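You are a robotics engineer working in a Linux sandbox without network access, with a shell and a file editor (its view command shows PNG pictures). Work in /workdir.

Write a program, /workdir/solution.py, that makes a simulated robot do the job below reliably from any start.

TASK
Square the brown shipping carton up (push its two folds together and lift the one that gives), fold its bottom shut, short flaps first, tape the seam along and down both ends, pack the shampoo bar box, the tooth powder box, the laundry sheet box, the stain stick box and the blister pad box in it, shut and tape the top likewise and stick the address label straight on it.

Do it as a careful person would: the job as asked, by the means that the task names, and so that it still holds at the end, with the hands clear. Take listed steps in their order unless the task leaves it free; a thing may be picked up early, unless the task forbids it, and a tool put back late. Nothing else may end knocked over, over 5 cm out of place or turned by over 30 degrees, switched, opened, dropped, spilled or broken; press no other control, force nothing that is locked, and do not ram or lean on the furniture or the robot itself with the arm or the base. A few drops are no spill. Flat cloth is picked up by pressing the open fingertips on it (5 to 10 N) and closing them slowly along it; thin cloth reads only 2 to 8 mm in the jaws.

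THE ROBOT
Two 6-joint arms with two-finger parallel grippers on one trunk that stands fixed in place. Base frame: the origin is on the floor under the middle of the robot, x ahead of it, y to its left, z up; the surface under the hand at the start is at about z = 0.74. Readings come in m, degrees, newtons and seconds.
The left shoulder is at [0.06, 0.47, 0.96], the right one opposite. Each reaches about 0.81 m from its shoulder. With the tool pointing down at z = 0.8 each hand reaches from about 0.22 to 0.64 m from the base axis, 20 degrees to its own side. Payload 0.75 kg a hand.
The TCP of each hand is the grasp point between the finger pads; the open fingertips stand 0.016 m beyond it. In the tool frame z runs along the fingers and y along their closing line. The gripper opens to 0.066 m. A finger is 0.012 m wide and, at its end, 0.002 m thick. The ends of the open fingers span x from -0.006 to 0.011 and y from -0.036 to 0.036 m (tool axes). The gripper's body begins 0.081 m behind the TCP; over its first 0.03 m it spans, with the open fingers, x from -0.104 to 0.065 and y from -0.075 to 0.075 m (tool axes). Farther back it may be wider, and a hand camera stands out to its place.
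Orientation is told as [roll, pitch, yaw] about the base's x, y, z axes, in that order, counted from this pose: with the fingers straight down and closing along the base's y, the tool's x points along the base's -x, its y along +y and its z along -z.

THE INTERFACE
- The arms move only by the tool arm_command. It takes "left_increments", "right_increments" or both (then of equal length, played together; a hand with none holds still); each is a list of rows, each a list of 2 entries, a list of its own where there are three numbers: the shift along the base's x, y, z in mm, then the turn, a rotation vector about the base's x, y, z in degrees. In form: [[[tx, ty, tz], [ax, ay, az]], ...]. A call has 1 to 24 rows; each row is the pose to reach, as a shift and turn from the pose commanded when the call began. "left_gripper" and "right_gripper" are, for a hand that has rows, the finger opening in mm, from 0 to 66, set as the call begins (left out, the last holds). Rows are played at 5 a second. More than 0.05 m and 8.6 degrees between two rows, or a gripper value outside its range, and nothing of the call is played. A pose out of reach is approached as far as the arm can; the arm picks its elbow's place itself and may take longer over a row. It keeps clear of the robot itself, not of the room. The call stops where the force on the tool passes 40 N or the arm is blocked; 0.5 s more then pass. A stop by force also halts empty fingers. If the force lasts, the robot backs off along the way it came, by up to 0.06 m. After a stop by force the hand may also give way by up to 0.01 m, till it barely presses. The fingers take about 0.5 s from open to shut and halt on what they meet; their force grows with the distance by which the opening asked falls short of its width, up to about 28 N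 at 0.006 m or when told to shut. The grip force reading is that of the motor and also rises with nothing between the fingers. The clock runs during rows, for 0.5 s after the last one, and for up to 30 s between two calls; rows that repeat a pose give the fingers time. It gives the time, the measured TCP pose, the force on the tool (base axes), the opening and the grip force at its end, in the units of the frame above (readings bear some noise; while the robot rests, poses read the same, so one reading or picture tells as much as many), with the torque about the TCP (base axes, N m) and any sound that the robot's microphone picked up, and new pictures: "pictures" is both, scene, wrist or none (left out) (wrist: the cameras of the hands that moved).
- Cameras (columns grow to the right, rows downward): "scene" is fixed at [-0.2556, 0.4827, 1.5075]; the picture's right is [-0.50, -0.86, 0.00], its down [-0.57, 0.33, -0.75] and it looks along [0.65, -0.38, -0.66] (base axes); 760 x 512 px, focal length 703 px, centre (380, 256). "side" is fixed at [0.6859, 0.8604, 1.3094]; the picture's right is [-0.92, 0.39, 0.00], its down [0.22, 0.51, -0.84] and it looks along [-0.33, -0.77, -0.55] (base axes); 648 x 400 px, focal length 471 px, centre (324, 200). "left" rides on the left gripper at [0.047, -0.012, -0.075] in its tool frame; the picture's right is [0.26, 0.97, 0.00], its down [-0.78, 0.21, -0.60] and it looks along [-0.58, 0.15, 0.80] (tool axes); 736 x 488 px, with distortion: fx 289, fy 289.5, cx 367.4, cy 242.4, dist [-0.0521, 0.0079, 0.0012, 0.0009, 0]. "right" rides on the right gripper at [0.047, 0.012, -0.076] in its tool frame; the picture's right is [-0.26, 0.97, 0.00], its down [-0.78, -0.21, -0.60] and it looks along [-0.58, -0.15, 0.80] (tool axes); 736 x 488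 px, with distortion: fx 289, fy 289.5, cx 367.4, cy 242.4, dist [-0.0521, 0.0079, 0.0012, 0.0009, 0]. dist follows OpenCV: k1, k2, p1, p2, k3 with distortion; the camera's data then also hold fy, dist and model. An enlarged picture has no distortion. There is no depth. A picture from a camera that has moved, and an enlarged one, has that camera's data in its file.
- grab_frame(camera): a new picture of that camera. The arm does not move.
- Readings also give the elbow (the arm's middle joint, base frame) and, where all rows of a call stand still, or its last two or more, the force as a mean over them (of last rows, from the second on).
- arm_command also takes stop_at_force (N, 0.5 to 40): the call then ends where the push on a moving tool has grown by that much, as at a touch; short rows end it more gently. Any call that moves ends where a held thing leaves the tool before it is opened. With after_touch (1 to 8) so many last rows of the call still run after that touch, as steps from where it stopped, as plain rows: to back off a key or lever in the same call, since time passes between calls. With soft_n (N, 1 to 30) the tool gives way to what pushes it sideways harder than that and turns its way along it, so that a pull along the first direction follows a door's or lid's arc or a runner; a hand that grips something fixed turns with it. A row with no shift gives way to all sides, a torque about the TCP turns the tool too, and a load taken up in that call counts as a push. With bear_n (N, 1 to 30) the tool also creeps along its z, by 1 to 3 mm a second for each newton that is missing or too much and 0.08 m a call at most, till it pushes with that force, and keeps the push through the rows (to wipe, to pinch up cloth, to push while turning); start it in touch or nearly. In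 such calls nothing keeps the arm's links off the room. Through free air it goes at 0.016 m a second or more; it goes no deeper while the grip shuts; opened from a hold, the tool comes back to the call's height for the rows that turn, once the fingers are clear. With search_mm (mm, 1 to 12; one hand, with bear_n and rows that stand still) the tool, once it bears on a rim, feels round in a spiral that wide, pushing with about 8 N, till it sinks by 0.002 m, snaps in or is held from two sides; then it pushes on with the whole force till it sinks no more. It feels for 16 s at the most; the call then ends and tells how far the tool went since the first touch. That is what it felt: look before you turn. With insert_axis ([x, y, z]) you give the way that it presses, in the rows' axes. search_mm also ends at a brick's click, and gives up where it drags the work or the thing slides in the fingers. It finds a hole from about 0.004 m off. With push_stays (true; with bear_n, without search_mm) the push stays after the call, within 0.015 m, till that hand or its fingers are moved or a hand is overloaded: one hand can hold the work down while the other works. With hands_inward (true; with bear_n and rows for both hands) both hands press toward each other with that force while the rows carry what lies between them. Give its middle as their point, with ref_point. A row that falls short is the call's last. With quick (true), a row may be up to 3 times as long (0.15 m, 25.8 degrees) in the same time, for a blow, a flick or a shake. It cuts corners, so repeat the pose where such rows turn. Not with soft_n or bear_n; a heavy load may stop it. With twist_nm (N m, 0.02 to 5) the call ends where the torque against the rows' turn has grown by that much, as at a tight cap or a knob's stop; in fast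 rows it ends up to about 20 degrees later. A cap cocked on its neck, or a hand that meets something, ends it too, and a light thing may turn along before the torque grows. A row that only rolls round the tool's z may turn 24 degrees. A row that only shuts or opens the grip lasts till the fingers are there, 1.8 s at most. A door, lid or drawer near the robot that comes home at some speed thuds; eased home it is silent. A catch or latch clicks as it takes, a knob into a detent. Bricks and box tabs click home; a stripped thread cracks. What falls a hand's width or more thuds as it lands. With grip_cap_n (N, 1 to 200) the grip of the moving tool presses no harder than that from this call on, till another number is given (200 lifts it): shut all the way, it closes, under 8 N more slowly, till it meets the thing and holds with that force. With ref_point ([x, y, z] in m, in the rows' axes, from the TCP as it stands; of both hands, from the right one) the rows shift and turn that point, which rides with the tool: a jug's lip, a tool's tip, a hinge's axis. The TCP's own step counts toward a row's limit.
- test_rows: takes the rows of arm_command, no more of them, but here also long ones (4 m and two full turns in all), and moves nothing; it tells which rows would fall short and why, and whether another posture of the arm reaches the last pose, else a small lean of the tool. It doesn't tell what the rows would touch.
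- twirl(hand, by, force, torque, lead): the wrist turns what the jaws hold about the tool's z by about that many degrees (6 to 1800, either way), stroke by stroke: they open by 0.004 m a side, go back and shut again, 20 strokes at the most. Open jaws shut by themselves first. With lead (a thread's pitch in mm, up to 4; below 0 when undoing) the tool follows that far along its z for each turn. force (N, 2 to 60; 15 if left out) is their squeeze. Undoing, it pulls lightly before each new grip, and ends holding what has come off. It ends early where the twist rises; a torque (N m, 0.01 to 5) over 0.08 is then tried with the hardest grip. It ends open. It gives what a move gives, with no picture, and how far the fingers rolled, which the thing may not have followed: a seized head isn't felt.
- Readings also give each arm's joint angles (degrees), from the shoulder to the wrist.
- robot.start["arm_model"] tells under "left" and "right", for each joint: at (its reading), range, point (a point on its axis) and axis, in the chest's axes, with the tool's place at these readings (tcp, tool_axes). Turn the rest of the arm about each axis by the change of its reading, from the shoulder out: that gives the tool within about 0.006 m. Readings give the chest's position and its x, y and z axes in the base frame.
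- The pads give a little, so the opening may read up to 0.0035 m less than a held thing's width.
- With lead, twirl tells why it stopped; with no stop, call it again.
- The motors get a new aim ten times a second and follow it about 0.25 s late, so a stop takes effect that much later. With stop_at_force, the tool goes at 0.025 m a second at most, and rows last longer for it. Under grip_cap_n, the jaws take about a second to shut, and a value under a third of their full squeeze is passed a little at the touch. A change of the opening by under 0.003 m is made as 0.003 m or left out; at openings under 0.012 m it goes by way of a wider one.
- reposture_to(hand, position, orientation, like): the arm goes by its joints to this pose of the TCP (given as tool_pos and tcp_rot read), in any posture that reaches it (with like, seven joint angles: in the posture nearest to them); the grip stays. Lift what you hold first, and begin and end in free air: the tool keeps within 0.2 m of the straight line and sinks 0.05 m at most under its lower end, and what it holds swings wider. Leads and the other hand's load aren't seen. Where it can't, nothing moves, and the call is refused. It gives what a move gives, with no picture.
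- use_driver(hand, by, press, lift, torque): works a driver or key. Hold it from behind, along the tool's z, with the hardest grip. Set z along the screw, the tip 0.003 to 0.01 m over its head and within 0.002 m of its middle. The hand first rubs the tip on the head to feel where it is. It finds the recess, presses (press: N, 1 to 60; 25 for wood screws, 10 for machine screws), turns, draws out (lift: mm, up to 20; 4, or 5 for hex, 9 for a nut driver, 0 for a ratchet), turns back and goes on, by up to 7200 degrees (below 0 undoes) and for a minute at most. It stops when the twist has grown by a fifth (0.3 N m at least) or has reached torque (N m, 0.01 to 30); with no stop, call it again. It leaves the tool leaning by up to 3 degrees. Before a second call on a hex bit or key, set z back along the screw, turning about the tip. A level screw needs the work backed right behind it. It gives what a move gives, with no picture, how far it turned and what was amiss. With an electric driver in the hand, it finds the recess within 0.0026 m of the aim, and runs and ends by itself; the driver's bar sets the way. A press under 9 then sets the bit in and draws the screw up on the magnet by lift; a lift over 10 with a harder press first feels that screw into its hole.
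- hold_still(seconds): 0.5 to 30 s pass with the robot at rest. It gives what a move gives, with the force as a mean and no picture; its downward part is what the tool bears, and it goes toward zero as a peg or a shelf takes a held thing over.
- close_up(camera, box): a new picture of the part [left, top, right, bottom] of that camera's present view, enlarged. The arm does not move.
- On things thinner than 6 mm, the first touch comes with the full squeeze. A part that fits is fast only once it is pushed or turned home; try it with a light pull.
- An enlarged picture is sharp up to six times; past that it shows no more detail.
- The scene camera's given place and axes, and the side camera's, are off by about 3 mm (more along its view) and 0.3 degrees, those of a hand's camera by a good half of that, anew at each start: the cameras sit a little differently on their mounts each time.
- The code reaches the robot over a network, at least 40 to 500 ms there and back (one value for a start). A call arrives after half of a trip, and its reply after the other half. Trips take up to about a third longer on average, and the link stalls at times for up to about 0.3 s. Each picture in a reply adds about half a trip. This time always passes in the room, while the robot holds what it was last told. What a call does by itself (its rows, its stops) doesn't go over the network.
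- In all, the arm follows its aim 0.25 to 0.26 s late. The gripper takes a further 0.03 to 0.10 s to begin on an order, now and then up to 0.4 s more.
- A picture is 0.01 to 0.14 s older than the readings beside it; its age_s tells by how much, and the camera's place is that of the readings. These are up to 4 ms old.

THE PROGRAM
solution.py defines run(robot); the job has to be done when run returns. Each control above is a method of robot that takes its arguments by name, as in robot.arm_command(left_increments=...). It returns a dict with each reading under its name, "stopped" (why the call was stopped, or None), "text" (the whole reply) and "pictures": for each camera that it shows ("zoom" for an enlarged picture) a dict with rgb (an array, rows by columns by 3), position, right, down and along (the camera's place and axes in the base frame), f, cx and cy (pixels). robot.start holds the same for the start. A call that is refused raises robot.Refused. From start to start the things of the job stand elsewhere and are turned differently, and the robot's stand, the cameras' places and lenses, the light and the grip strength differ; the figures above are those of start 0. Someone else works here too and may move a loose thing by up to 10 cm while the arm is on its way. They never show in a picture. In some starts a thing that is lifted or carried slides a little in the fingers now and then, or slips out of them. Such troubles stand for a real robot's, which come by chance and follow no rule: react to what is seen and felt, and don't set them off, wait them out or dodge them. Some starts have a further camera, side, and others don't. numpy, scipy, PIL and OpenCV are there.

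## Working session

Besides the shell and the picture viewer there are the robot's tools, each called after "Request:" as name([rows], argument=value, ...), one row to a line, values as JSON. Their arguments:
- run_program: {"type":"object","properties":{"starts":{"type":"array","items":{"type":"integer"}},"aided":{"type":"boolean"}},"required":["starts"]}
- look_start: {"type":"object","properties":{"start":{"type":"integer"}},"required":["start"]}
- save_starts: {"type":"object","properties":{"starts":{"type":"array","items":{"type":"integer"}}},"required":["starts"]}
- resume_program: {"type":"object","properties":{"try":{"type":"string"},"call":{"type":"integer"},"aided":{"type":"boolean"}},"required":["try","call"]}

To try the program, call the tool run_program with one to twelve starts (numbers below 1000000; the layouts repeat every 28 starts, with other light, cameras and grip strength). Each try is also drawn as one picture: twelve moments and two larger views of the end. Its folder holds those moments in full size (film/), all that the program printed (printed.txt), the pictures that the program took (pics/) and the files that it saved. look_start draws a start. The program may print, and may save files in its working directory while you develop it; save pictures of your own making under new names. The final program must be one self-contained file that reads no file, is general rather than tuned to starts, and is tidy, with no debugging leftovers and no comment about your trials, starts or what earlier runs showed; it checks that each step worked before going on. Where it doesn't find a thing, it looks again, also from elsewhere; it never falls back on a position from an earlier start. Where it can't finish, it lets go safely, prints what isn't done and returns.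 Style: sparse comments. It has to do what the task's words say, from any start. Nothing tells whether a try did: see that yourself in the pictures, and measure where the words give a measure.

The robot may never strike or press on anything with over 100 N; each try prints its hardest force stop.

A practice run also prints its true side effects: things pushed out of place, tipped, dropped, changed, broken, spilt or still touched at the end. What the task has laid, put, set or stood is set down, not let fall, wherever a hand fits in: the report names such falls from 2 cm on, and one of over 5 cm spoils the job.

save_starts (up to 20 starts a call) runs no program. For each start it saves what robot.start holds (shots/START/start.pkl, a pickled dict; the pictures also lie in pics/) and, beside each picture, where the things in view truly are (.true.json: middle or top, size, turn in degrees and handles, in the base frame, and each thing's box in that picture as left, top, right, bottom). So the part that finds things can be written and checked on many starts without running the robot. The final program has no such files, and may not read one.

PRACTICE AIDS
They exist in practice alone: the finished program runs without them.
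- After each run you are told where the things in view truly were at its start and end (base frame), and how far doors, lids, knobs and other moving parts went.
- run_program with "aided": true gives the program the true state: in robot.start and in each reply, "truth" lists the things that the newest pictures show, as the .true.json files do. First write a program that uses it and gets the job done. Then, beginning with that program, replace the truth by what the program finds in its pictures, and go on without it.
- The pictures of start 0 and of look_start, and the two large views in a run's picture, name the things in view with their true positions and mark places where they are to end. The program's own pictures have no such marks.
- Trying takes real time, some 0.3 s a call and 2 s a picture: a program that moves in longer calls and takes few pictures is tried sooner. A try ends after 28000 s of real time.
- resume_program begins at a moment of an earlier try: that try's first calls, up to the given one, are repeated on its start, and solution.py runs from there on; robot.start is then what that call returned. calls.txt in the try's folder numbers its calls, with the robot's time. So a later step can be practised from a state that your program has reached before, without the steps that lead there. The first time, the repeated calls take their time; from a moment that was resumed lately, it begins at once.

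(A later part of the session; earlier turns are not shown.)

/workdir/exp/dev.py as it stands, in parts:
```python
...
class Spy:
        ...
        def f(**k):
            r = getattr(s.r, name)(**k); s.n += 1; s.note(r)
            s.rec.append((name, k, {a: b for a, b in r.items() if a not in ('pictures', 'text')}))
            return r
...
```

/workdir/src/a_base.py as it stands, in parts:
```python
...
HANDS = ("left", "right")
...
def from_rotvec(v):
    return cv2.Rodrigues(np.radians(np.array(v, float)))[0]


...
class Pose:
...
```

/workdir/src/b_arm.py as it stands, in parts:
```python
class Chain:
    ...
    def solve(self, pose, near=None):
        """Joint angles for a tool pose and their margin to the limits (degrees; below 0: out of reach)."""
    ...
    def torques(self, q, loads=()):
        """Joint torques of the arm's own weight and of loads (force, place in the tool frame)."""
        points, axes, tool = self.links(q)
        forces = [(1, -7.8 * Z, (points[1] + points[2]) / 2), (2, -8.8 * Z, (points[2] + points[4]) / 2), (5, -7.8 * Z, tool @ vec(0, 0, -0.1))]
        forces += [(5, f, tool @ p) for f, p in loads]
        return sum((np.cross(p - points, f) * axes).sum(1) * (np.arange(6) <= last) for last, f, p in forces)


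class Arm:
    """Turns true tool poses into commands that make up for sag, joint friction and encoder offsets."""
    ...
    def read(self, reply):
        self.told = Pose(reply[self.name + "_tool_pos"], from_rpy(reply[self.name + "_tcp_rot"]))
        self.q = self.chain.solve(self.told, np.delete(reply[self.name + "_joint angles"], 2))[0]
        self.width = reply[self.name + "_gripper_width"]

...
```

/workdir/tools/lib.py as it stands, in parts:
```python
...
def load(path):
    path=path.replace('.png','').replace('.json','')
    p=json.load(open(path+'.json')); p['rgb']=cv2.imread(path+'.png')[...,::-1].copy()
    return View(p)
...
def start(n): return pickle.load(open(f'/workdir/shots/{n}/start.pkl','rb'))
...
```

View /workdir/view/m.png

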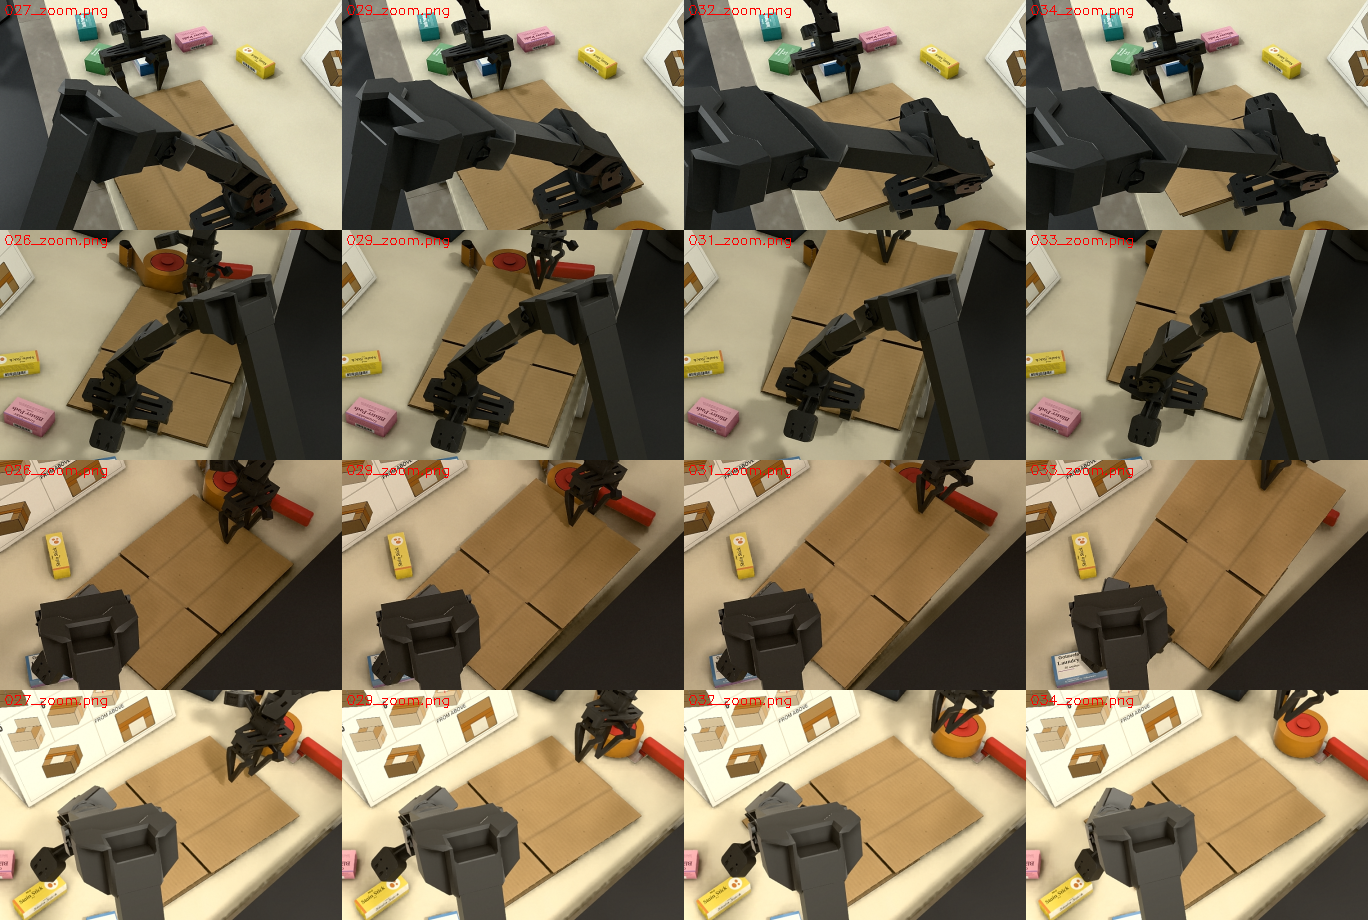

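```bash
cd /workdir && cat > tools/servo2.py <<'E'
exec(open('/workdir/tools/lib.py').read())
import re
for run in sys.argv[1:]:
    n=int(re.search(r'start(\d+)',run).group(1)); st=start(n)
    rec=pickle.load(open(run+'/rec.pkl','rb'))
    for h in HANDS:
        arm=Arm(h,st); sent=arm.sent; qc=arm.chain.solve(sent,arm.q)[0]; S=[]
        rows=[]
        for i,(name,k,r) in enumerate(rec[:16]):
            if h+'_tool_pos' not in r: continue
            arm.read(r)
            if name=='arm_command' and k.get(h+'_increments'):
                for d,w in k[h+'_increments']:
                    P=Pose(sent.p+np.array(d)/1000,from_rotvec(w)@sent.R); qc=arm.chain.solve(P,qc)[0]; rows.append(qc)
                sent=P
                if r.get('stopped'): break
                S.append((len(rows),arm.q.copy(),arm.chain.torques(arm.q)))
            elif name=='reposture_to': break
        rows=np.array(rows); out=[]
        for j in range(6):
            def res(x):
                q=rows[0,j]; tr=[]
                for c in rows[:,j]: q=np.clip(q,c-x[0],c+x[0]); tr.append(q)
                return np.r_[[tr[m-1]+x[1]*w[j]+x[2]-qq[j] for m,qq,w in S],(x[1]-Arm.SAG[j])*0.5,x[2]*0.5]
            o=least_squares(res,[0.4,Arm.SAG[j],0]); out.append('%.2f/%.2f/%+.2f(%.2f)'%(*o.x,np.std(o.fun)))
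        print(run[-7:],h[0],len(S),' '.join(out), np.mean([w for _,_,w in S],0))
E
python3 tools/servo2.py runs/014_start{9,12,15} runs/015_start{22,5,2}
```

```text
_start9 l 8 0.15/0.85/-0.07(0.14) 0.68/0.13/+0.17(0.06) 0.09/0.23/-0.30(0.14) 0.20/0.73/+0.28(0.30) -0.00/0.68/+0.09(0.19) 0.06/1.00/-0.40(0.36) [ 0.    6.28  2.95 -0.37 -0.19 -0.  ]
_start9 r 8 0.06/0.85/+0.08(0.09) 0.86/0.14/+0.34(0.13) 0.23/0.18/-0.11(0.12) -0.35/0.10/-0.00(0.22) 0.14/-0.16/-0.28(0.21) 0.43/1.00/-0.32(0.40) [ 0.    6.16  2.92 -0.36 -0.18  0.  ]
start12 l 8 0.08/0.85/-0.10(0.18) 0.71/0.13/+0.20(0.10) 0.34/0.19/-0.02(0.10) 0.22/0.69/+0.24(0.26) 0.14/0.15/-0.03(0.12) 0.02/1.00/-0.31(0.38) [ 0.    6.23  2.97 -0.37 -0.19  0.  ]
start12 r 8 0.03/0.85/+0.09(0.18) 0.99/0.17/+0.04(0.12) 0.36/0.14/-0.00(0.31) -0.24/0.25/+0.00(0.22) 0.21/-0.08/-0.25(0.31) 0.54/1.00/-0.42(0.30) [ 0.    6.25  2.97 -0.36 -0.18 -0.  ]
start15 l 8 0.18/0.85/-0.11(0.09) 0.74/0.09/+0.43(0.11) 0.27/0.18/-0.02(0.22) 0.20/0.70/+0.36(0.23) 0.05/0.45/+0.05(0.16) 0.06/1.00/-0.55(0.25) [ 0.    5.9   3.   -0.33 -0.16 -0.  ]
start15 r 8 0.04/0.85/+0.12(0.05) 0.84/0.18/+0.06(0.16) 0.25/0.27/-0.21(0.17) 0.01/-0.10/-0.44(0.29) 0.17/-0.44/-0.50(0.34) 0.63/1.00/-0.46(0.40) [ 0.    6.75  2.94 -0.37 -0.23 -0.  ]
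start22 l 8 0.18/0.85/+0.01(0.05) 0.73/0.15/+0.19(0.09) 0.39/0.16/-0.16(0.13) 0.16/0.76/+0.15(0.29) 0.18/0.47/+0.08(0.09) 0.20/1.00/-0.28(0.28) [ 0.    6.27  2.89 -0.38 -0.21 -0.  ]
start22 r 8 0.03/0.85/+0.18(0.17) 0.88/0.12/+0.38(0.15) 0.24/0.06/+0.13(0.21) -0.28/-0.02/+0.00(0.17) 0.09/0.25/-0.16(0.30) 0.42/1.00/-0.30(0.49) [ 0.    6.26  2.93 -0.35 -0.2  -0.  ]
_start5 l 8 0.16/0.85/-0.05(0.13) 0.71/0.18/+0.04(0.10) 0.23/0.16/-0.19(0.12) 0.22/0.86/+0.21(0.29) 0.16/0.23/+0.01(0.12) 0.22/1.00/-0.27(0.29) [ 0.    6.34  2.86 -0.36 -0.2  -0.  ]
_start5 r 8 0.13/0.85/+0.16(0.11) 0.84/0.10/+0.59(0.18) 0.65/0.27/-0.15(0.18) 0.13/0.04/-0.34(0.22) 0.31/0.44/-0.18(0.12) 0.57/1.00/-0.11(0.26) [ 0.    6.04  2.86 -0.33 -0.18  0.  ]
_start2 l 8 0.07/0.85/-0.04(0.08) 0.77/0.15/-0.05(0.09) 0.18/0.20/-0.06(0.16) 0.26/0.93/+0.36(0.26) 0.05/0.51/-0.01(0.29) 0.12/1.00/-0.52(0.41) [ 0.    6.1   2.84 -0.34 -0.2  -0.  ]
_start2 r 8 0.11/0.85/+0.07(0.12) 0.78/0.16/+0.36(0.27) 0.57/0.30/-0.26(0.16) 0.05/0.33/-0.24(0.25) 0.44/-0.12/-0.25(0.23) 0.51/1.00/-0.30(0.32) [ 0.    6.24  2.88 -0.36 -0.19  0.  ]
```

```bash
cd /workdir; ls; ls src exp tools runs | head -120; wc -l src/*.py exp/*.py
```

```text
__pycache__
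build.sh
exp
old
pics
runs
shots
solution.py
src
start0
tools
view
exp:
dev.py
e1.py
e2.py
e3.py
e4.py
e5.py
e6.py
e7.py

runs:
003_start7
004_start8
005_start0
006_start0
007_start3
008_start12
008_start23
009_start11
009_start12
010_start11
010_start12
011_start11
012_start11
012_start22
012_start23
012_start9
013_start11
013_start12
013_start23
013_start9
014_start12
014_start15
014_start23
014_start9
015_start2
015_start22
015_start26
015_start5

src:
a_base.py
b_arm.py
c_cam.py
d_robot.py
e_fit.py
f_carton.py
g_calib.py
h_job.py

tools:
an1.py
an2.py
an3.py
an4.py
an5.py
an6.py
an7.py
d_cal.py
d_gun.py
d_gun2.py
last.sh
layouts.py
layouts2.py
lg.sh
lib.py
mock.py
mont.py
pics.py
servo2.py
stiff.py
t_cal.py
t_ik.py
tri.py
   89 src/a_base.py
  122 src/b_arm.py
   39 src/c_cam.py
   95 src/d_robot.py
   42 src/e_fit.py
    2 src/f_carton.py
   50 src/g_calib.py
   13 src/h_job.py
   61 exp/dev.py
   17 exp/e1.py
   22 exp/e2.py
   48 exp/e3.py
   40 exp/e4.py
   60 exp/e5.py
   58 exp/e6.py
   57 exp/e7.py
  815 total
```

```bash
cd /workdir; cat src/a_base.py src/b_arm.py src/c_cam.py src/d_robot.py
```

```text
import numpy as np
import cv2
from scipy.optimize import least_squares, minimize
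from scipy.spatial.transform import Rotation

X, Y, Z = np.eye(3)
TOOL0 = np.diag([-1.0, 1.0, -1.0])
HANDS = ("left", "right")


def vec(*a):
    return np.array(a, float)


def unit(v):
    v = np.asarray(v, float)
    return v / (np.linalg.norm(v) + 1e-12)


def norm(v):
    return float(np.linalg.norm(v))


def rot(axis, degrees):
    return from_rotvec(unit(axis) * degrees)


def rotvec(R):
    return Rotation.from_matrix(R).as_rotvec(degrees=True)


def from_rotvec(v):
    return cv2.Rodrigues(np.radians(np.array(v, float)))[0]


def wrap(a, period=360.0):
    return (a + period / 2) % period - period / 2


def heading(v):
    return float(np.degrees(np.arctan2(v[1], v[0])))


def toward(azimuth, dip=0.0):
    a, d = np.radians([azimuth, dip])
    return vec(np.cos(a) * np.cos(d), np.sin(a) * np.cos(d), -np.sin(d))


class Pose:
    def __init__(self, p, R=None):
        self.p = np.array(p, float)
        self.R = np.eye(3) if R is None else np.array(R, float)

    def __matmul__(self, o):
        if isinstance(o, Pose):
            return Pose(self.p + self.R @ o.p, self.R @ o.R)
        return np.asarray(o, float) @ self.R.T + self.p

    def inv(self):
        return Pose(-self.R.T @ self.p, self.R.T)

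    def moved(self, d):
        return Pose(self.p + d, self.R)

    def turned(self, axis, degrees, about=None):
        R = rot(axis, degrees)
        c = self.p if about is None else np.asarray(about, float)
        return Pose(c + R @ (self.p - c), R @ self.R)

    def blend(self, o, s):
        return Pose(self.p + s * (o.p - self.p), from_rotvec(s * rotvec(o.R @ self.R.T)) @ self.R)

    def gap(self, o):
        return norm(o.p - self.p), norm(rotvec(o.R @ self.R.T))


def aim(fingers, closing):
    """Tool axes with z along `fingers` and y as near to `closing` as can be."""
    z = unit(fingers)
    y = unit(np.asarray(closing, float) - z * np.dot(closing, z))
    return np.column_stack([np.cross(y, z), y, z])


def from_rpy(rpy):
    return Rotation.from_euler("xyz", rpy, degrees=True).as_matrix() @ TOOL0


def to_rpy(R):
    return Rotation.from_matrix(R @ TOOL0).as_euler("xyz", degrees=True)
class Chain:
    """One arm's kinematics, taken from the robot's own description."""

    def __init__(self, model, chest):
        keep = [0, 1, 3, 4, 5, 6]
        self.at = np.array(model["at"])[keep]
        self.range = np.array(model["range"])[keep]
        self.point = np.array(model["point"])[keep] + chest
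        self.axis = np.array([unit(a) for a in np.array(model["axis"])[keep]])
        self.tool = Pose(np.array(model["tcp"]) + chest, Rotation.from_matrix(np.array(model["tool_axes"]).T).as_matrix())
        self.shoulder, elbow, wrist = self.point[1], self.point[2], self.point[4]
        self.upper, self.fore, self.hand = norm(elbow - self.shoulder), norm(wrist - elbow), norm(self.tool.p - wrist)
        self.side = self.axis[0][2]
        self.crank = np.degrees(np.arccos((elbow - self.shoulder)[2] / self.upper))
        self.crank *= np.sign(np.dot(elbow - self.shoulder, toward(self.side * self.at[0])))
        self.crank -= self.at[1]

    def solve(self, pose, near=None):
        """Joint angles for a tool pose and their margin to the limits (degrees; below 0: out of reach)."""
        w = pose.p - self.hand * pose.R[:, 2] - self.shoulder
        azimuth, d = heading(w), norm(w)
        c = (d * d - self.upper ** 2 - self.fore ** 2) / (2 * self.upper * self.fore)
        bend = np.degrees(np.arccos(np.clip(c, -1, 1)))
        lean = np.degrees(np.arctan2(np.hypot(w[0], w[1]), w[2]))
        lean -= np.degrees(np.arctan2(self.fore * np.sin(np.radians(bend)), self.upper + self.fore * np.cos(np.radians(bend))))
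        local = (rot(Z, azimuth) @ rot(Y, lean + bend)).T @ pose.R
        b = np.degrees(np.arccos(np.clip(local[2, 2], -1, 1)))
        a = heading(local[:, 2])
        best = None
        for roll, pitch in ((a, b), (wrap(a + 180), -b)):
            spin = heading(((rot(Z, roll) @ rot(Y, pitch)).T @ local)[:, 0])
            q = vec(self.side * azimuth, lean - self.crank, bend + self.crank, self.side * roll, pitch, self.side * spin)
            if near is not None:
                q[[3, 5]] = near[[3, 5]] + wrap(q[[3, 5]] - near[[3, 5]])
            cost = abs(q[3]) if near is None else np.abs(q - near)[3:].sum()
            if best is None or cost < best[0]:
                best = cost, q
        q = best[1]
        margin = min((q - self.range[:, 0]).min(), (self.range[:, 1] - q).min(), (self.upper + self.fore - d) * 1000)
        return q, margin

    def links(self, q):
        """A point and the axis of each joint, and the tool pose."""
        p, R, points, axes = vec(0, 0, 0), np.eye(3), [], []
        for k in range(6):
            points.append(p + R @ self.point[k])
            axes.append(R @ self.axis[k])
            R = R @ rot(self.axis[k], q[k] - self.at[k])
            p = points[k] - R @ self.point[k]
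        return np.array(points), np.array(axes), Pose(p, R) @ self.tool

    def forward(self, q):
        return self.links(q)[2]

    def jacobian(self, q):
        points, axes, tool = self.links(q)
        return np.vstack([np.cross(axes, tool.p - points).T, axes.T])

    def torques(self, q, loads=()):
        """Joint torques of the arm's own weight and of loads (force, place in the tool frame)."""
        points, axes, tool = self.links(q)
        forces = [(1, -7.8 * Z, (points[1] + points[2]) / 2), (2, -8.8 * Z, (points[2] + points[4]) / 2), (5, -7.8 * Z, tool @ vec(0, 0, -0.1))]
        forces += [(5, f, tool @ p) for f, p in loads]
        return sum((np.cross(p - points, f) * axes).sum(1) * (np.arange(6) <= last) for last, f, p in forces)


class Arm:
    """Turns true tool poses into commands that make up for sag, joint friction and encoder offsets."""

    FRICTION = vec(0.15, 0.22, 0.33, 0.22, 0.18, 0.14)
    LOADED_FRICTION = vec(0, 0.08, 0.02, 0, 0, 0)
    SAG = vec(0.85, 0.15, 0.14, 0.62, 0.35, 1.0)
    FLEX = vec(0, 0.03, 0.1, 0.5, 0.1, 0)

    def __init__(self, name, start):
        self.name = name
        self.chain = Chain(start["arm_model"][name], np.array(start["chest position"], float))
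        self.offset, self.bias, self.way = np.zeros((3, 6))
        self.lens = Pose(vec(0, 0, 0))
        self.load, self.push, self.point = [], vec(0, 0, 0), vec(0, 0, 0.016)
        self.read(start)
        self.let_be()
        self.sent = self.chain.forward(self.q - self.SAG * self.strain(self.q))

    def read(self, reply):
        self.told = Pose(reply[self.name + "_tool_pos"], from_rpy(reply[self.name + "_tcp_rot"]))
        self.q = self.chain.solve(self.told, np.delete(reply[self.name + "_joint angles"], 2))[0]
        self.width = reply[self.name + "_gripper_width"]

    def strain(self, q):
        return self.chain.torques(q, self.load + [(-self.push, self.point)])

    def true_joints(self, q):
        return q + self.offset + self.FLEX * self.strain(q)

    @property
    def pose(self):
        return self.chain.forward(self.true_joints(self.q))

    def let_be(self):
        """Take the place where the tool stands as its goal."""
        self.goal, self.aim = self.pose, self.q.copy()

    def command(self, pose):
        q = self.chain.solve(pose, self.aim + self.offset)[0] - self.offset
        weight = self.strain(q)
        q -= self.FLEX * weight
        step = q - self.aim
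        self.way = np.clip(self.way + step / 0.04, -1, 1)
        self.bias *= np.exp(-np.abs(step).max() / 40)
        self.goal, self.aim = pose, q
        band = self.FRICTION + self.LOADED_FRICTION * np.abs(weight)
        return self.chain.forward(q - self.SAG * weight + band * self.way - self.bias)

    def learn(self):
        """Put what the free arm is off by down to the model."""
        self.bias = np.clip(self.bias + self.q - self.aim, -2, 2)
        self.aim = self.q.copy()

    @property
    def lag(self):
        return self.goal.p - self.pose.p
class View:
    """A picture with its camera."""

    def __init__(self, picture):
        self.rgb = np.asarray(picture["rgb"])
        self.pose = Pose(picture["position"], np.column_stack([picture[k] for k in ("right", "down", "along")]))
        self.pose.R = Rotation.from_matrix(self.pose.R).as_matrix()
        self.f = vec(picture["f"], picture.get("fy", picture["f"]))
        self.c = vec(picture["cx"], picture["cy"])
        self.dist = np.array(picture.get("dist", np.zeros(5)), float)
        self.size = vec(self.rgb.shape[1], self.rgb.shape[0])
        self.arm = None

    def project(self, points, pose=None):
        pose = pose or self.pose
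        p = (np.asarray(points, float) - pose.p) @ pose.R
        depth = np.maximum(p[..., 2], 1e-3)
        x, y = np.clip(p[..., 0] / depth, -2.2, 2.2), np.clip(p[..., 1] / depth, -2.2, 2.2)
        k1, k2, p1, p2, k3 = self.dist
        r = x * x + y * y
        g = 1 + r * (k1 + r * (k2 + r * k3))
        u = x * g + 2 * p1 * x * y + p2 * (r + 2 * x * x)
        v = y * g + 2 * p2 * x * y + p1 * (r + 2 * y * y)
        return np.stack([u, v], -1) * self.f + self.c

    def rays(self, pixels):
        K = np.array([[self.f[0], 0, self.c[0]], [0, self.f[1], self.c[1]], [0, 0, 1]])
        n = cv2.undistortPoints(np.array(pixels, float).reshape(-1, 1, 2), K, self.dist)[:, 0]
        return np.column_stack([n, np.ones(len(n))]) @ self.pose.R.T

    def on_level(self, pixels, z):
        d = self.rays(pixels)
        return self.pose.p + d * ((z - self.pose.p[2]) / d[:, 2])[:, None]

    def sample(self, image, pixels, outside=0):
        px = np.asarray(pixels, np.float32)
        flat = px.reshape(-1, px.shape[-2], 2)
        got = cv2.remap(image, flat[..., 0], flat[..., 1], cv2.INTER_LINEAR, borderMode=cv2.BORDER_CONSTANT, borderValue=outside)
        return got.reshape(px.shape[:-1] + image.shape[2:])
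class Trouble(Exception):
    """A step did not work."""


class Machine:
    """Both arms and the cameras."""

    def __init__(self, robot):
        self.robot = robot
        self.left, self.right = (Arm(name, robot.start) for name in HANDS)
        self.arms = {"left": self.left, "right": self.right}
        self.fixed = {name: View(p) for name, p in robot.start["pictures"].items() if name in ("scene", "side")}
        self.stopped = None

    def take(self, reply):
        for arm in self.arms.values():
            arm.read(reply)
        self.stopped = reply.get("stopped")
        return reply

    def move(self, left=None, right=None, speed=0.15, turn=32.0, grip=None, push=None, rest=0, ease=True, **options):
        """Take the hands along their poses, leg by leg in step (m/s, degrees/s). By hand: grip in mm, push in N at the end."""
        grip = dict(grip or {})
        push = {name: (self.arms[name].push, np.zeros(3) + force) for name, force in (push or {}).items()}
        paths = {name: [] for name in [*grip, *push]}
        paths.update({name: [p] if isinstance(p, Pose) else list(p) for name, p in zip(HANDS, (left, right)) if p is not None})
        legs = max(1, *map(len, paths.values()))
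        for name, path in paths.items():
            path.insert(0, self.arms[name].goal)
            path += [path[-1]] * (legs + 1 - len(path))
        gaps = np.array([[path[k].gap(path[k + 1]) for k in range(legs)] for path in paths.values()])
        marks = np.r_[0, np.cumsum((gaps / (0.2 * vec(speed, turn))).max((0, 2)) + 1e-6)]
        marks *= max([1] + [norm(b - a) / 3 / marks[-1] for a, b in push.values()])
        tail = min(0.25 * marks[-1], 0.3) if ease and marks[-1] > 0.5 else 0
        times = np.linspace(0, marks[-1] - tail, int(np.ceil(marks[-1] - tail - 1e-3)) + 1)[1:].tolist()
        times += [marks[-1]] * (rest + (tail > 0 or not times))
        places = np.interp(times, marks, np.arange(legs + 1))
        for first in range(0, len(places), 24):
            call = dict(options)
            for name, path in paths.items():
                arm, rows = self.arms[name], []
                for s in places[first:first + 24]:
                    k = min(int(s), legs - 1)
                    if name in push:
                        arm.push = push[name][0] + (push[name][1] - push[name][0]) * np.interp(s, np.arange(legs + 1), marks) / marks[-1]
                    pose = arm.command(path[k].blend(path[k + 1], s - k))
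                    rows.append([(1000 * (pose.p - arm.sent.p)).tolist(), rotvec(pose.R @ arm.sent.R.T).tolist()])
                arm.sent = pose
                call[name + "_increments"] = rows
                if name in grip:
                    call[name + "_gripper"] = float(grip.pop(name))
            self.take(self.robot.arm_command(**call))
            if self.stopped:
                for name in paths:
                    arm = self.arms[name]
                    arm.push = vec(0, 0, 0)
                    arm.let_be()
                    arm.sent = arm.told
                return False
        return True

    def settle(self, *arms, within=0.0008, tries=2):
        """Bring free hands exactly to their goals."""
        for _ in range(tries):
            off = [arm for arm in arms if norm(arm.lag) > within]
            if not off:
                break
            for arm in off:
                arm.learn()
            self.move(**{arm.name: arm.goal for arm in off})

    def swing(self, left=None, right=None, **options):
        """Go through free air by the joints. A goal is a pose or joint angles."""
        paths = {}
        for name, goal in zip(HANDS, (left, right)):
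            if goal is not None:
                arm = self.arms[name]
                here = arm.chain.solve(arm.goal, arm.aim + arm.offset)[0]
                there = arm.chain.solve(goal)[0] if isinstance(goal, Pose) else goal
                paths[name] = [arm.chain.forward(here + s * (there - here)) for s in np.linspace(0, 1, 25)[1:]]
        return self.move(**paths, **{"speed": 0.2, **options})

    def reposture(self, arm, pose, joints=None):
        q = (arm.chain.solve(pose)[0] if joints is None else joints) - arm.offset
        q -= (arm.SAG + arm.FLEX) * arm.strain(q)
        sent = arm.chain.forward(q)
        self.take(self.robot.reposture_to(hand=arm.name, position=sent.p.tolist(), orientation=to_rpy(sent.R).tolist(), like=np.insert(q, 2, 0).tolist()))
        arm.sent = sent
        arm.let_be()

    def hand_view(self, arm):
        view = View(self.robot.grab_frame(camera=arm.name)["pictures"][arm.name])
        view.arm, view.q, view.mount = arm, arm.q.copy(), arm.told.inv() @ view.pose
        view.pose = arm.pose @ view.mount @ arm.lens
        return view
```

```bash
cd /workdir; cat src/e_fit.py src/f_carton.py src/g_calib.py src/h_job.py; echo ------; cat exp/dev.py; echo -----; cat exp/e7.py; cat build.sh
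```

```text
def refine(residuals, x, spread, scale, rounds=3):
    """Robust Gauss-Newton fit of x, held near 0 by its spread."""
    x = np.array(x, float)
    for _ in range(rounds):
        r = residuals(x)
        J = np.column_stack([(residuals(x + 0.01 * d) - r) / 0.01 for d in np.eye(len(x))])
        step = np.zeros(len(x))
        for _ in range(5):
            w = 1 / (1 + ((r + J @ step) / scale) ** 2) / scale ** 2
            H = J.T @ (J * w[:, None]) + np.diag(spread ** -2.0)
            step = -np.linalg.solve(H, J.T @ (w * r) + x / spread ** 2)
        x += step
    return x, np.sqrt(np.diag(np.linalg.inv(H)))


def tones(view):
    """Per pixel: log of red over blue, of red over green, and of the brightness."""
    if not hasattr(view, "tones"):
        f = np.log(cv2.GaussianBlur(view.rgb.astype(np.float32), (0, 0), 0.6) + 6)
        view.tones = np.dstack([f[..., 0] - f[..., 2], f[..., 0] - f[..., 1], f.mean(2)])
    return view.tones


def find_edges(view, camera, points, along, outward, reach, face):
    """Look across each model edge for where the colour `face` ends. Gives which were found, the pixels and normals."""
    px = view.project(points, camera)
    t = view.project(points + 1e-3 * along, camera) - px
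    t /= np.linalg.norm(t, axis=1)[:, None] + 1e-9
    n = np.column_stack([t[:, 1], -t[:, 0]])
    n *= np.sign(((view.project(points + 1e-3 * outward, camera) - px) * n).sum(1))[:, None]
    s = np.arange(-reach - 3, reach + 3.1, 0.5)
    line = px[:, None] + s[None, :, None] * n[:, None]
    profile = np.mean([view.sample(tones(view), line + k * t[:, None]) for k in (-1, 0, 1)], 0)
    f = np.dstack([profile[..., 0], np.exp(profile[..., 2] - face[2])])
    inside = (np.abs(profile[:, :-6] - face) < (0.15, 0.07, 0.5)).all(2)
    step = np.linalg.norm(f[:, 6:] - f[:, :-6], axis=2) * inside * np.exp(-0.5 * (s[3:-3] / reach) ** 2)
    k, rows = step.argmax(1), np.arange(len(px))
    fine = np.linalg.norm(f[:, 4:-2] - f[:, 2:-4], axis=2)
    w = np.maximum(fine - 0.3 * fine[rows, k][:, None], 0) * (np.abs(np.arange(step.shape[1]) - k[:, None]) <= 3)
    found = px + ((w * s[3:-3]).sum(1) / (w.sum(1) + 1e-9))[:, None] * n
    good = (step[rows, k] > 0.2) & (view.sample(tones(view), (found + 7 * n)[None])[0, :, 2] > face[2] - 0.9)
    return np.nonzero(good)[0], found[good], n[good]
TABLE = 0.74
LONG, SHORT, CARD = 0.24, 0.17, 0.0035
def flat_outline(slots):
    """Points on the rim of the flat carton's upper face, with the rim's direction and its outward side."""
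    left, slot, right, gap = -LONG / 2, SHORT - LONG / 2, SHORT + LONG / 2, 0.0025
    at = lambda u, w: vec(u, w, 0.0068 + 0.0059 * min((u - left) / SHORT, 1))
    sides = [(at(left, -0.045), at(left, 0.045), -X, 5), (at(right, -0.045), at(right, 0.045), X, 5)]
    for s in (1, -1):
        near, short, long = s * 0.055, s * 0.1338, s * 0.1366
        sides += [(at(left + gap, short), at(slot - gap, short), s * Y, 8), (at(slot + gap, long), at(right - gap, long), s * Y, 14),
                  (at(left + gap, near), at(left + gap, short), -X, 5), (at(right - gap, near), at(right - gap, long), X, 5)]
        if slots:
            sides += [(at(slot - gap, near), at(slot - gap, short), X, 4), (at(slot + gap, near), at(slot + gap, long), -X, 4)]
    rows = [(p, unit(b - a), out) for a, b, out, n in sides for p in np.linspace(a, b, n + 2)[1:-1]]
    return [np.array(column) for column in zip(*rows)]


def calibrate(views, flat):
    """Fit the joints' zero errors, the hand cameras' mounts and the flat carton's pose to pictures of the carton."""
    arms = sorted({v.arm for v in views if v.arm}, key=lambda arm: arm.name)
    spread = np.r_[8, 8, 1.5, [1.2, 0.7, 0.5, 3.5, 1.2, 3.5, 1.2, 1.2, 1.2, 0.2, 0.2, 0.2] * len(arms), [2, 2, 3, 0.2, 0.2, 0.2] * sum(not v.arm for v in views)]
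    shift = lambda y: Pose(y[:3] / 1000, from_rotvec(y[3:6]))
    carton = lambda x: flat @ Pose(vec(x[0], x[1], 0) / 1000, rot(Z, x[2]))
    bent = [v.q + v.arm.FLEX * v.arm.chain.torques(v.q) if v.arm else None for v in views]

    def cameras(x):
        rest = iter(x[3 + 12 * len(arms):].reshape(-1, 6))
        for v, q in zip(views, bent):
            if v.arm:
                y = x[3 + 12 * arms.index(v.arm):]
                yield v.arm.chain.forward(q + y[:6]) @ v.mount @ shift(y[6:12])
            else:
                yield v.pose @ shift(next(rest))

    x = np.zeros(len(spread))
    for reach in (45, 30, 18, 10, 5, 3):
        points, along, outward = flat_outline(reach <= 5)
        place, seen = carton(x), []
        for v, camera in zip(views, cameras(x)):
            inner = v.sample(tones(v), v.project(place @ (0.6 * points + 0.4 * points.mean(0)), camera)[None])[0]
            face = np.median(inner[inner[:, 2] > np.percentile(inner[:, 2], 85) - 0.5], 0)
            seen.append(find_edges(v, camera, place @ points, along @ place.R.T, outward @ place.R.T, reach, face))

        def residuals(x):
            rim = carton(x) @ points
            return np.concatenate([((v.project(rim[k], camera) - px) * n).sum(1) for v, camera, (k, px, n) in zip(views, cameras(x), seen)])

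        x, doubt = refine(residuals, x, spread, max(reach / 4, 0.8), 2)
    for k, arm in enumerate(arms):
        arm.offset, arm.lens = x[3 + 12 * k:][:6], shift(x[3 + 12 * k + 6:])
        arm.let_be()
    return carton(x), np.mean(np.abs(residuals(x)) < 1.5), doubt
class Job(Machine):
    def calibrate(self, flat):
        """Look at the flat carton from several postures to learn where the hands truly are."""
        views, middle = list(self.fixed.values()), flat @ vec(SHORT / 2, 0, 0)
        for x, y, z, roll in ((0.33, 0.14, 0.96, -30), (0.27, 0.32, 0.94, -100), (0.47, 0.28, 0.94, -95), (0.52, 0.38, 0.94, 105)):
            poses = []
            for side in (1, -1):
                p = vec(x, side * y, z)
                d = unit(middle - p)
                poses.append(Pose(p, rot(d, side * roll) @ aim(d, np.cross(Z, d)) @ rot(Y, 17)))
            self.swing(*poses, rest=1)
            views += [self.hand_view(arm) for arm in self.arms.values()]
        return calibrate(views, flat)
------
import json, pickle, time
T0 = time.time()
LOG = open('log.txt', 'w')
def log(*a):
    print(*a, file=LOG, flush=True)
np.set_printoptions(precision=4, suppress=True, linewidth=200)
def r1(v, k=1): return np.round(np.array(v) * k, 1).tolist()
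LAYOUTS = {0: [-0.26, 0.48, 1.51], 1: [0.11, 1.27, 2.07], 2: [-0.04, 0.58, 1.73], 3: [0.04, 1.01, 1.65], 4: [0.13, 0.43, 1.66], 5: [0.12, 1.05, 1.7], 6: [0.34, 0.76, 1.49], 7: [-0.44, -0.71, 1.77], 8: [0.35, -0.58, 1.67], 9: [0.5, 0.89, 1.54], 10: [0.86, 1.16, 1.67], 11: [0.75, 0.91, 1.9], 12: [0.16, 0.5, 1.71], 13: [0.32, 0.78, 1.42], 14: [0.24, 0.76, 1.47], 15: [0.21, 0.94, 1.38], 16: [-0.01, 1.51, 1.87], 17: [0.19, 0.57, 1.73], 18: [0.08, -0.73, 1.54], 19: [0.33, -0.48, 1.72], 20: [0.14, 0.85, 1.39], 21: [-0.03, 1.41, 1.94], 22: [0.17, -0.74, 1.52], 23: [-0.56, -0.65, 1.73], 24: [-0.14, -0.66, 1.67], 25: [0.82, -0.57, 1.59], 26: [0.02, 0.6, 1.63], 27: [0.31, 1.0, 1.43]}
def layout(robot):
    p = robot.start['pictures']['scene']['position']
    return min(LAYOUTS, key=lambda k: norm(p - LAYOUTS[k]))
class Spy:
    def __init__(s, robot): s.r = robot; s.start = robot.start; s.Refused = robot.Refused; s.n = 0; s.truth = {}; s.last = robot.start; s.rec = []; s.note(robot.start)
    def note(s, r):
        for t in r.get('truth') or []: s.truth[t['name'].replace('brown shipping carton', 'C').strip()] = t
        if 'left_tool_pos' in r: s.last = r
    def __getattr__(s, name):
        def f(**k):
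            r = getattr(s.r, name)(**k); s.n += 1; s.note(r)
            s.rec.append((name, k, {a: b for a, b in r.items() if a not in ('pictures', 'text')}))
            return r
        return f
class Dev(Job):
    def __init__(s, robot):
        s.mock = getattr(robot, 'mock', False) is True
        super().__init__(Spy(robot)); s.truth = s.robot.truth
    def show(s, tag='', hands=HANDS):
        r = s.robot.last
        out = '[%d] %s t=%.1f rt=%.0f %s' % (s.robot.n, tag, r['t'], time.time() - T0, r.get('stopped') or '')
        for h in hands:
            a = s.arms[h]; p = a.pose
            out += ' | %s %s d=%s r=%s F=%s w=%.1f q=%s' % (h[0], np.round(p.p * 1000).astype(int).tolist(), r1(-a.lag, 1000), r1(rotvec(p.R @ a.goal.R.T)), np.round(r[h + '_ft_force']).astype(int).tolist(), a.width * 1000, np.round(a.q).astype(int).tolist())
        extra = [l for l in r['text'].split('\n') if l and not l.startswith(('left_', 'right_', 'chest', 't:', 'stop', 'truth')) and 'joints allow' not in l]
        if extra: out += ' || ' + ' | '.join(extra)[:200]
        log(out.replace(', ', ' '))
    def move(s, left=None, right=None, tag='', **k):
        ok = super().move(left, right, **k)
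        s.show(tag, [h for h, p in zip(HANDS, (left, right)) if p is not None or h in (k.get('grip') or {})])
        return ok
    def reposture(s, arm, *a, **k):
        super().reposture(arm, *a, **k); s.show('reposture', [arm.name])
    def snap(s, cam='scene', at=None, half=0.25):
        if at is None or cam not in s.fixed: r = s.robot.grab_frame(camera=cam)
        else:
            v = s.fixed[cam]; u, w = v.project(at); hh = v.f[0] * half / norm(v.pose.p - at); hw = hh * v.size[0] / v.size[1]
            r = s.robot.close_up(camera=cam, box=[int(max(0, u - hw)), int(max(0, w - hh)), int(min(v.size[0], u + hw)), int(min(v.size[1], w + hh))])
        T = s.truth
        log('[%d] truth' % s.robot.n, ' '.join('%s=%s' % (''.join(w[0] for w in k.split()[1:]), t['now']) for k, t in sorted(T.items()) if abs(t.get('now', 0)) > 0.25), *['%s %s %s %s' % (k[-3:], t.get('centre'), t['yaw'], t.get('tilt')) for k, t in T.items() if k in ('C', 'red tape gun')])
    def true_flat(s):
        th = s.truth
        if 'C' in th: t = th['C']; return Pose([*t['centre'][:2], 0.74], rot(Z, t['yaw']))
        t = th['C left wall']; R = rot(Z, heading(t['axis']) + 90); return Pose(vec(*t['centre'][:2], 0.74) + 0.035 * R[:, 0], R)
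    def cal(s):
        F0 = s.true_flat()
        if s.mock:
            globals()['calibrate'] = lambda v, f: (f, 1, 0)
        F, ok, doubt = s.calibrate(F0)
        log('cal', r1(F.p - F0.p, 1000), r1(heading(F.R[:, 0]) - heading(F0.R[:, 0])), round(ok, 2), [r1(a.offset) for a in s.arms.values()])
        return F
    def done(s):
        pickle.dump(s.robot.rec, open('rec.pkl', 'wb'))
-----
def tip_at(p,R,y=0,x=0.0025): return Pose(p-R@vec(x,y,0.016),R)
def opening(d,F,mode,top):
    L,Rt=d.left,d.right; e,a=F.R[:,0],F.R[:,1]
    def tool(dirn,dip,closing,xside):
        R=aim(toward(heading(dirn),dip),closing)
        return R if R[:,0]@xside>0 else R@rot(Z,180)
    look=lambda: d.snap('scene',F@vec(0.05,0,0.07),0.22)
    def left(s,h,dip=74): return tip_at(F@vec(-0.12+s,0,h),tool(e,dip,a,e),0,-0.004)
    w=0.066
    def right(p,dip,w=0.066):
        if mode=='edge': return tip_at(p,tool(-e,dip,a,e),0,-0.004)
        R=tool(-e,dip,Z,-a); return tip_at(p,R,-np.sign(R[2,1])*w/2,0.0)
    corner=lambda th,s=0: F@vec(0.12+s+0.17*np.cos(np.radians(th)),0,0.17*np.sin(np.radians(th)))
    d0=78 if mode=='edge' else 72
    R0=lambda s,h: right(corner(0,s)+h*Z,d0)
    d.swing(left(-0.025,0.1),R0(0.014,0.1))
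    d.move(left(-0.025,0.012),R0(0.014,0.014),speed=0.1)
    d.move(left(-0.025,-0.006),R0(0.014,-0.004),speed=0.02,tag='touch')
    dl=-0.006-L.lag[2]; dr=-0.004-Rt.lag[2]; log('dz',dl,dr)
    d.move(left(-0.025,dl+0.004),R0(0.014,dr+0.004),speed=0.03)
    d.move(left(-0.003,dl+0.001),R0(0.0,dr+0.002),speed=0.03,tag='in'); look()
    d.move(push={'left':10*e,'right':-10*e},tag='push'); look()
    def path(t0,t1,s0,s1,dl0,dl1,dr0,dr1,w0=66,w1=66):
        ks=np.linspace(0,1,5)[1:]; mix=lambda x,y,k: x+(y-x)*k
        return [left(mix(s0,s1,k)-0.003-0.012*(74-mix(dl0,dl1,k))/22*0.4,dl+0.001,mix(dl0,dl1,k)) for k in ks],[right(corner(mix(t0,t1,k),mix(s0,s1,k))+(dr+0.002-0.008*mix(t0,t1,k)/90)*Z+0.003*mix(t0,t1,k)/90*e,mix(dr0,dr1,k),mix(w0,w1,min(1,2*k))/1000) for k in ks]
    diag=lambda th: unit(corner(th)-F@vec(-0.12,0,0))
    pp=lambda th,f: {'left':f*diag(th)*vec(1,1,0),'right':-f*diag(th)}
    d.move(*path(0,22,0,0,74,74,d0,d0-5),speed=0.05,push=pp(22,9),tag='22'); look()
    gr=lambda w: None if mode=='edge' else {'right':w}
    d.move(*path(22,45,0,0.04,74,70,d0-5,60,66,52),grip=gr(52),speed=0.05,push=pp(45,3),tag='45'); look()
    d.move(*path(45,70,0.04,0.08,70,58,60,55,52,38),grip=gr(38),speed=0.05,push=pp(70,2),tag='70'); look()
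    d.move(*path(70,88,0.08,0.1,58,52,55,52,38,26),grip=gr(26),speed=0.05,push=pp(88,2),tag='88'); look()
    if mode=='edge':
        d.move(*path(88,94,0.1,0.1,52,52,52,52),speed=0.05,tag='94'); look()
        d.move(*path(94,60,0.1,0.1,52,52,52,52),speed=0.05,push=pp(60,0),tag='60'); look()
        d.move(right=Rt.goal.moved(0.03*e-0.01*Z),speed=0.04,tag='off'); look()
        d.move(right=Rt.goal.moved(0.03*e+0.02*Z),speed=0.04,tag='off'); look()
        d.move(right=Rt.goal.moved(0.01*e+0.06*Z),speed=0.04,tag='off'); look()
        d.robot.hold_still(seconds=3); d.snap('side',F.p,0.25)
        return
    w=0.018
    hold=lambda th: right(corner(th,0.1)+(dr-0.006)*Z+0.003*e,52,w)
    d.move(right=hold(88),grip={'right':w*1000},tag='close',rest=2); look()
    d.move(right=hold(88).moved(-0.003*Z),push={'right':-2*e-7*Z},tag='press'); look()
    d.move(left=L.goal.moved(-0.03*e+0.01*Z),push={'left':0},speed=0.04,tag='left off'); look()
    d.move(left=L.goal.moved(-0.10*e+0.12*Z),speed=0.1)
    for t0,t1,f in ((88,105,6),(105,top,3),(top,110,2),(110,90,1)):
        d.move(right=[hold(t).moved(-0.003*Z) for t in np.linspace(t0,t1,5)[1:]],push={'right':-f*0.3*e-f*Z},speed=0.05,tag='%d'%t1); look()
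    d.move(right=Rt.goal.moved(0.03*e+0.03*Z),push={'right':0},speed=0.04,tag='off'); look()
    d.move(right=Rt.goal.moved(0.03*e+0.05*Z),speed=0.08,tag='off'); look()
    d.robot.hold_still(seconds=3); d.snap('side',F.p,0.25)
def run(robot):
    d=Dev(robot); n=layout(robot); log(time.strftime('%H:%M:%S'),n)
    try:
        d.F0=d.true_flat(); F=d.cal()
        opening(d,F,*{22:('edge',0),5:('v',135),2:('v',120),26:('v',145)}[n])
    finally: d.done()
#!/bin/bash
# usage: build.sh exp/file.py  (dev build)
cd /workdir; for f in src/*.py exp/dev.py "$@"; do cat $f; echo; echo; done > solution.py; python3 -m py_compile solution.py
```

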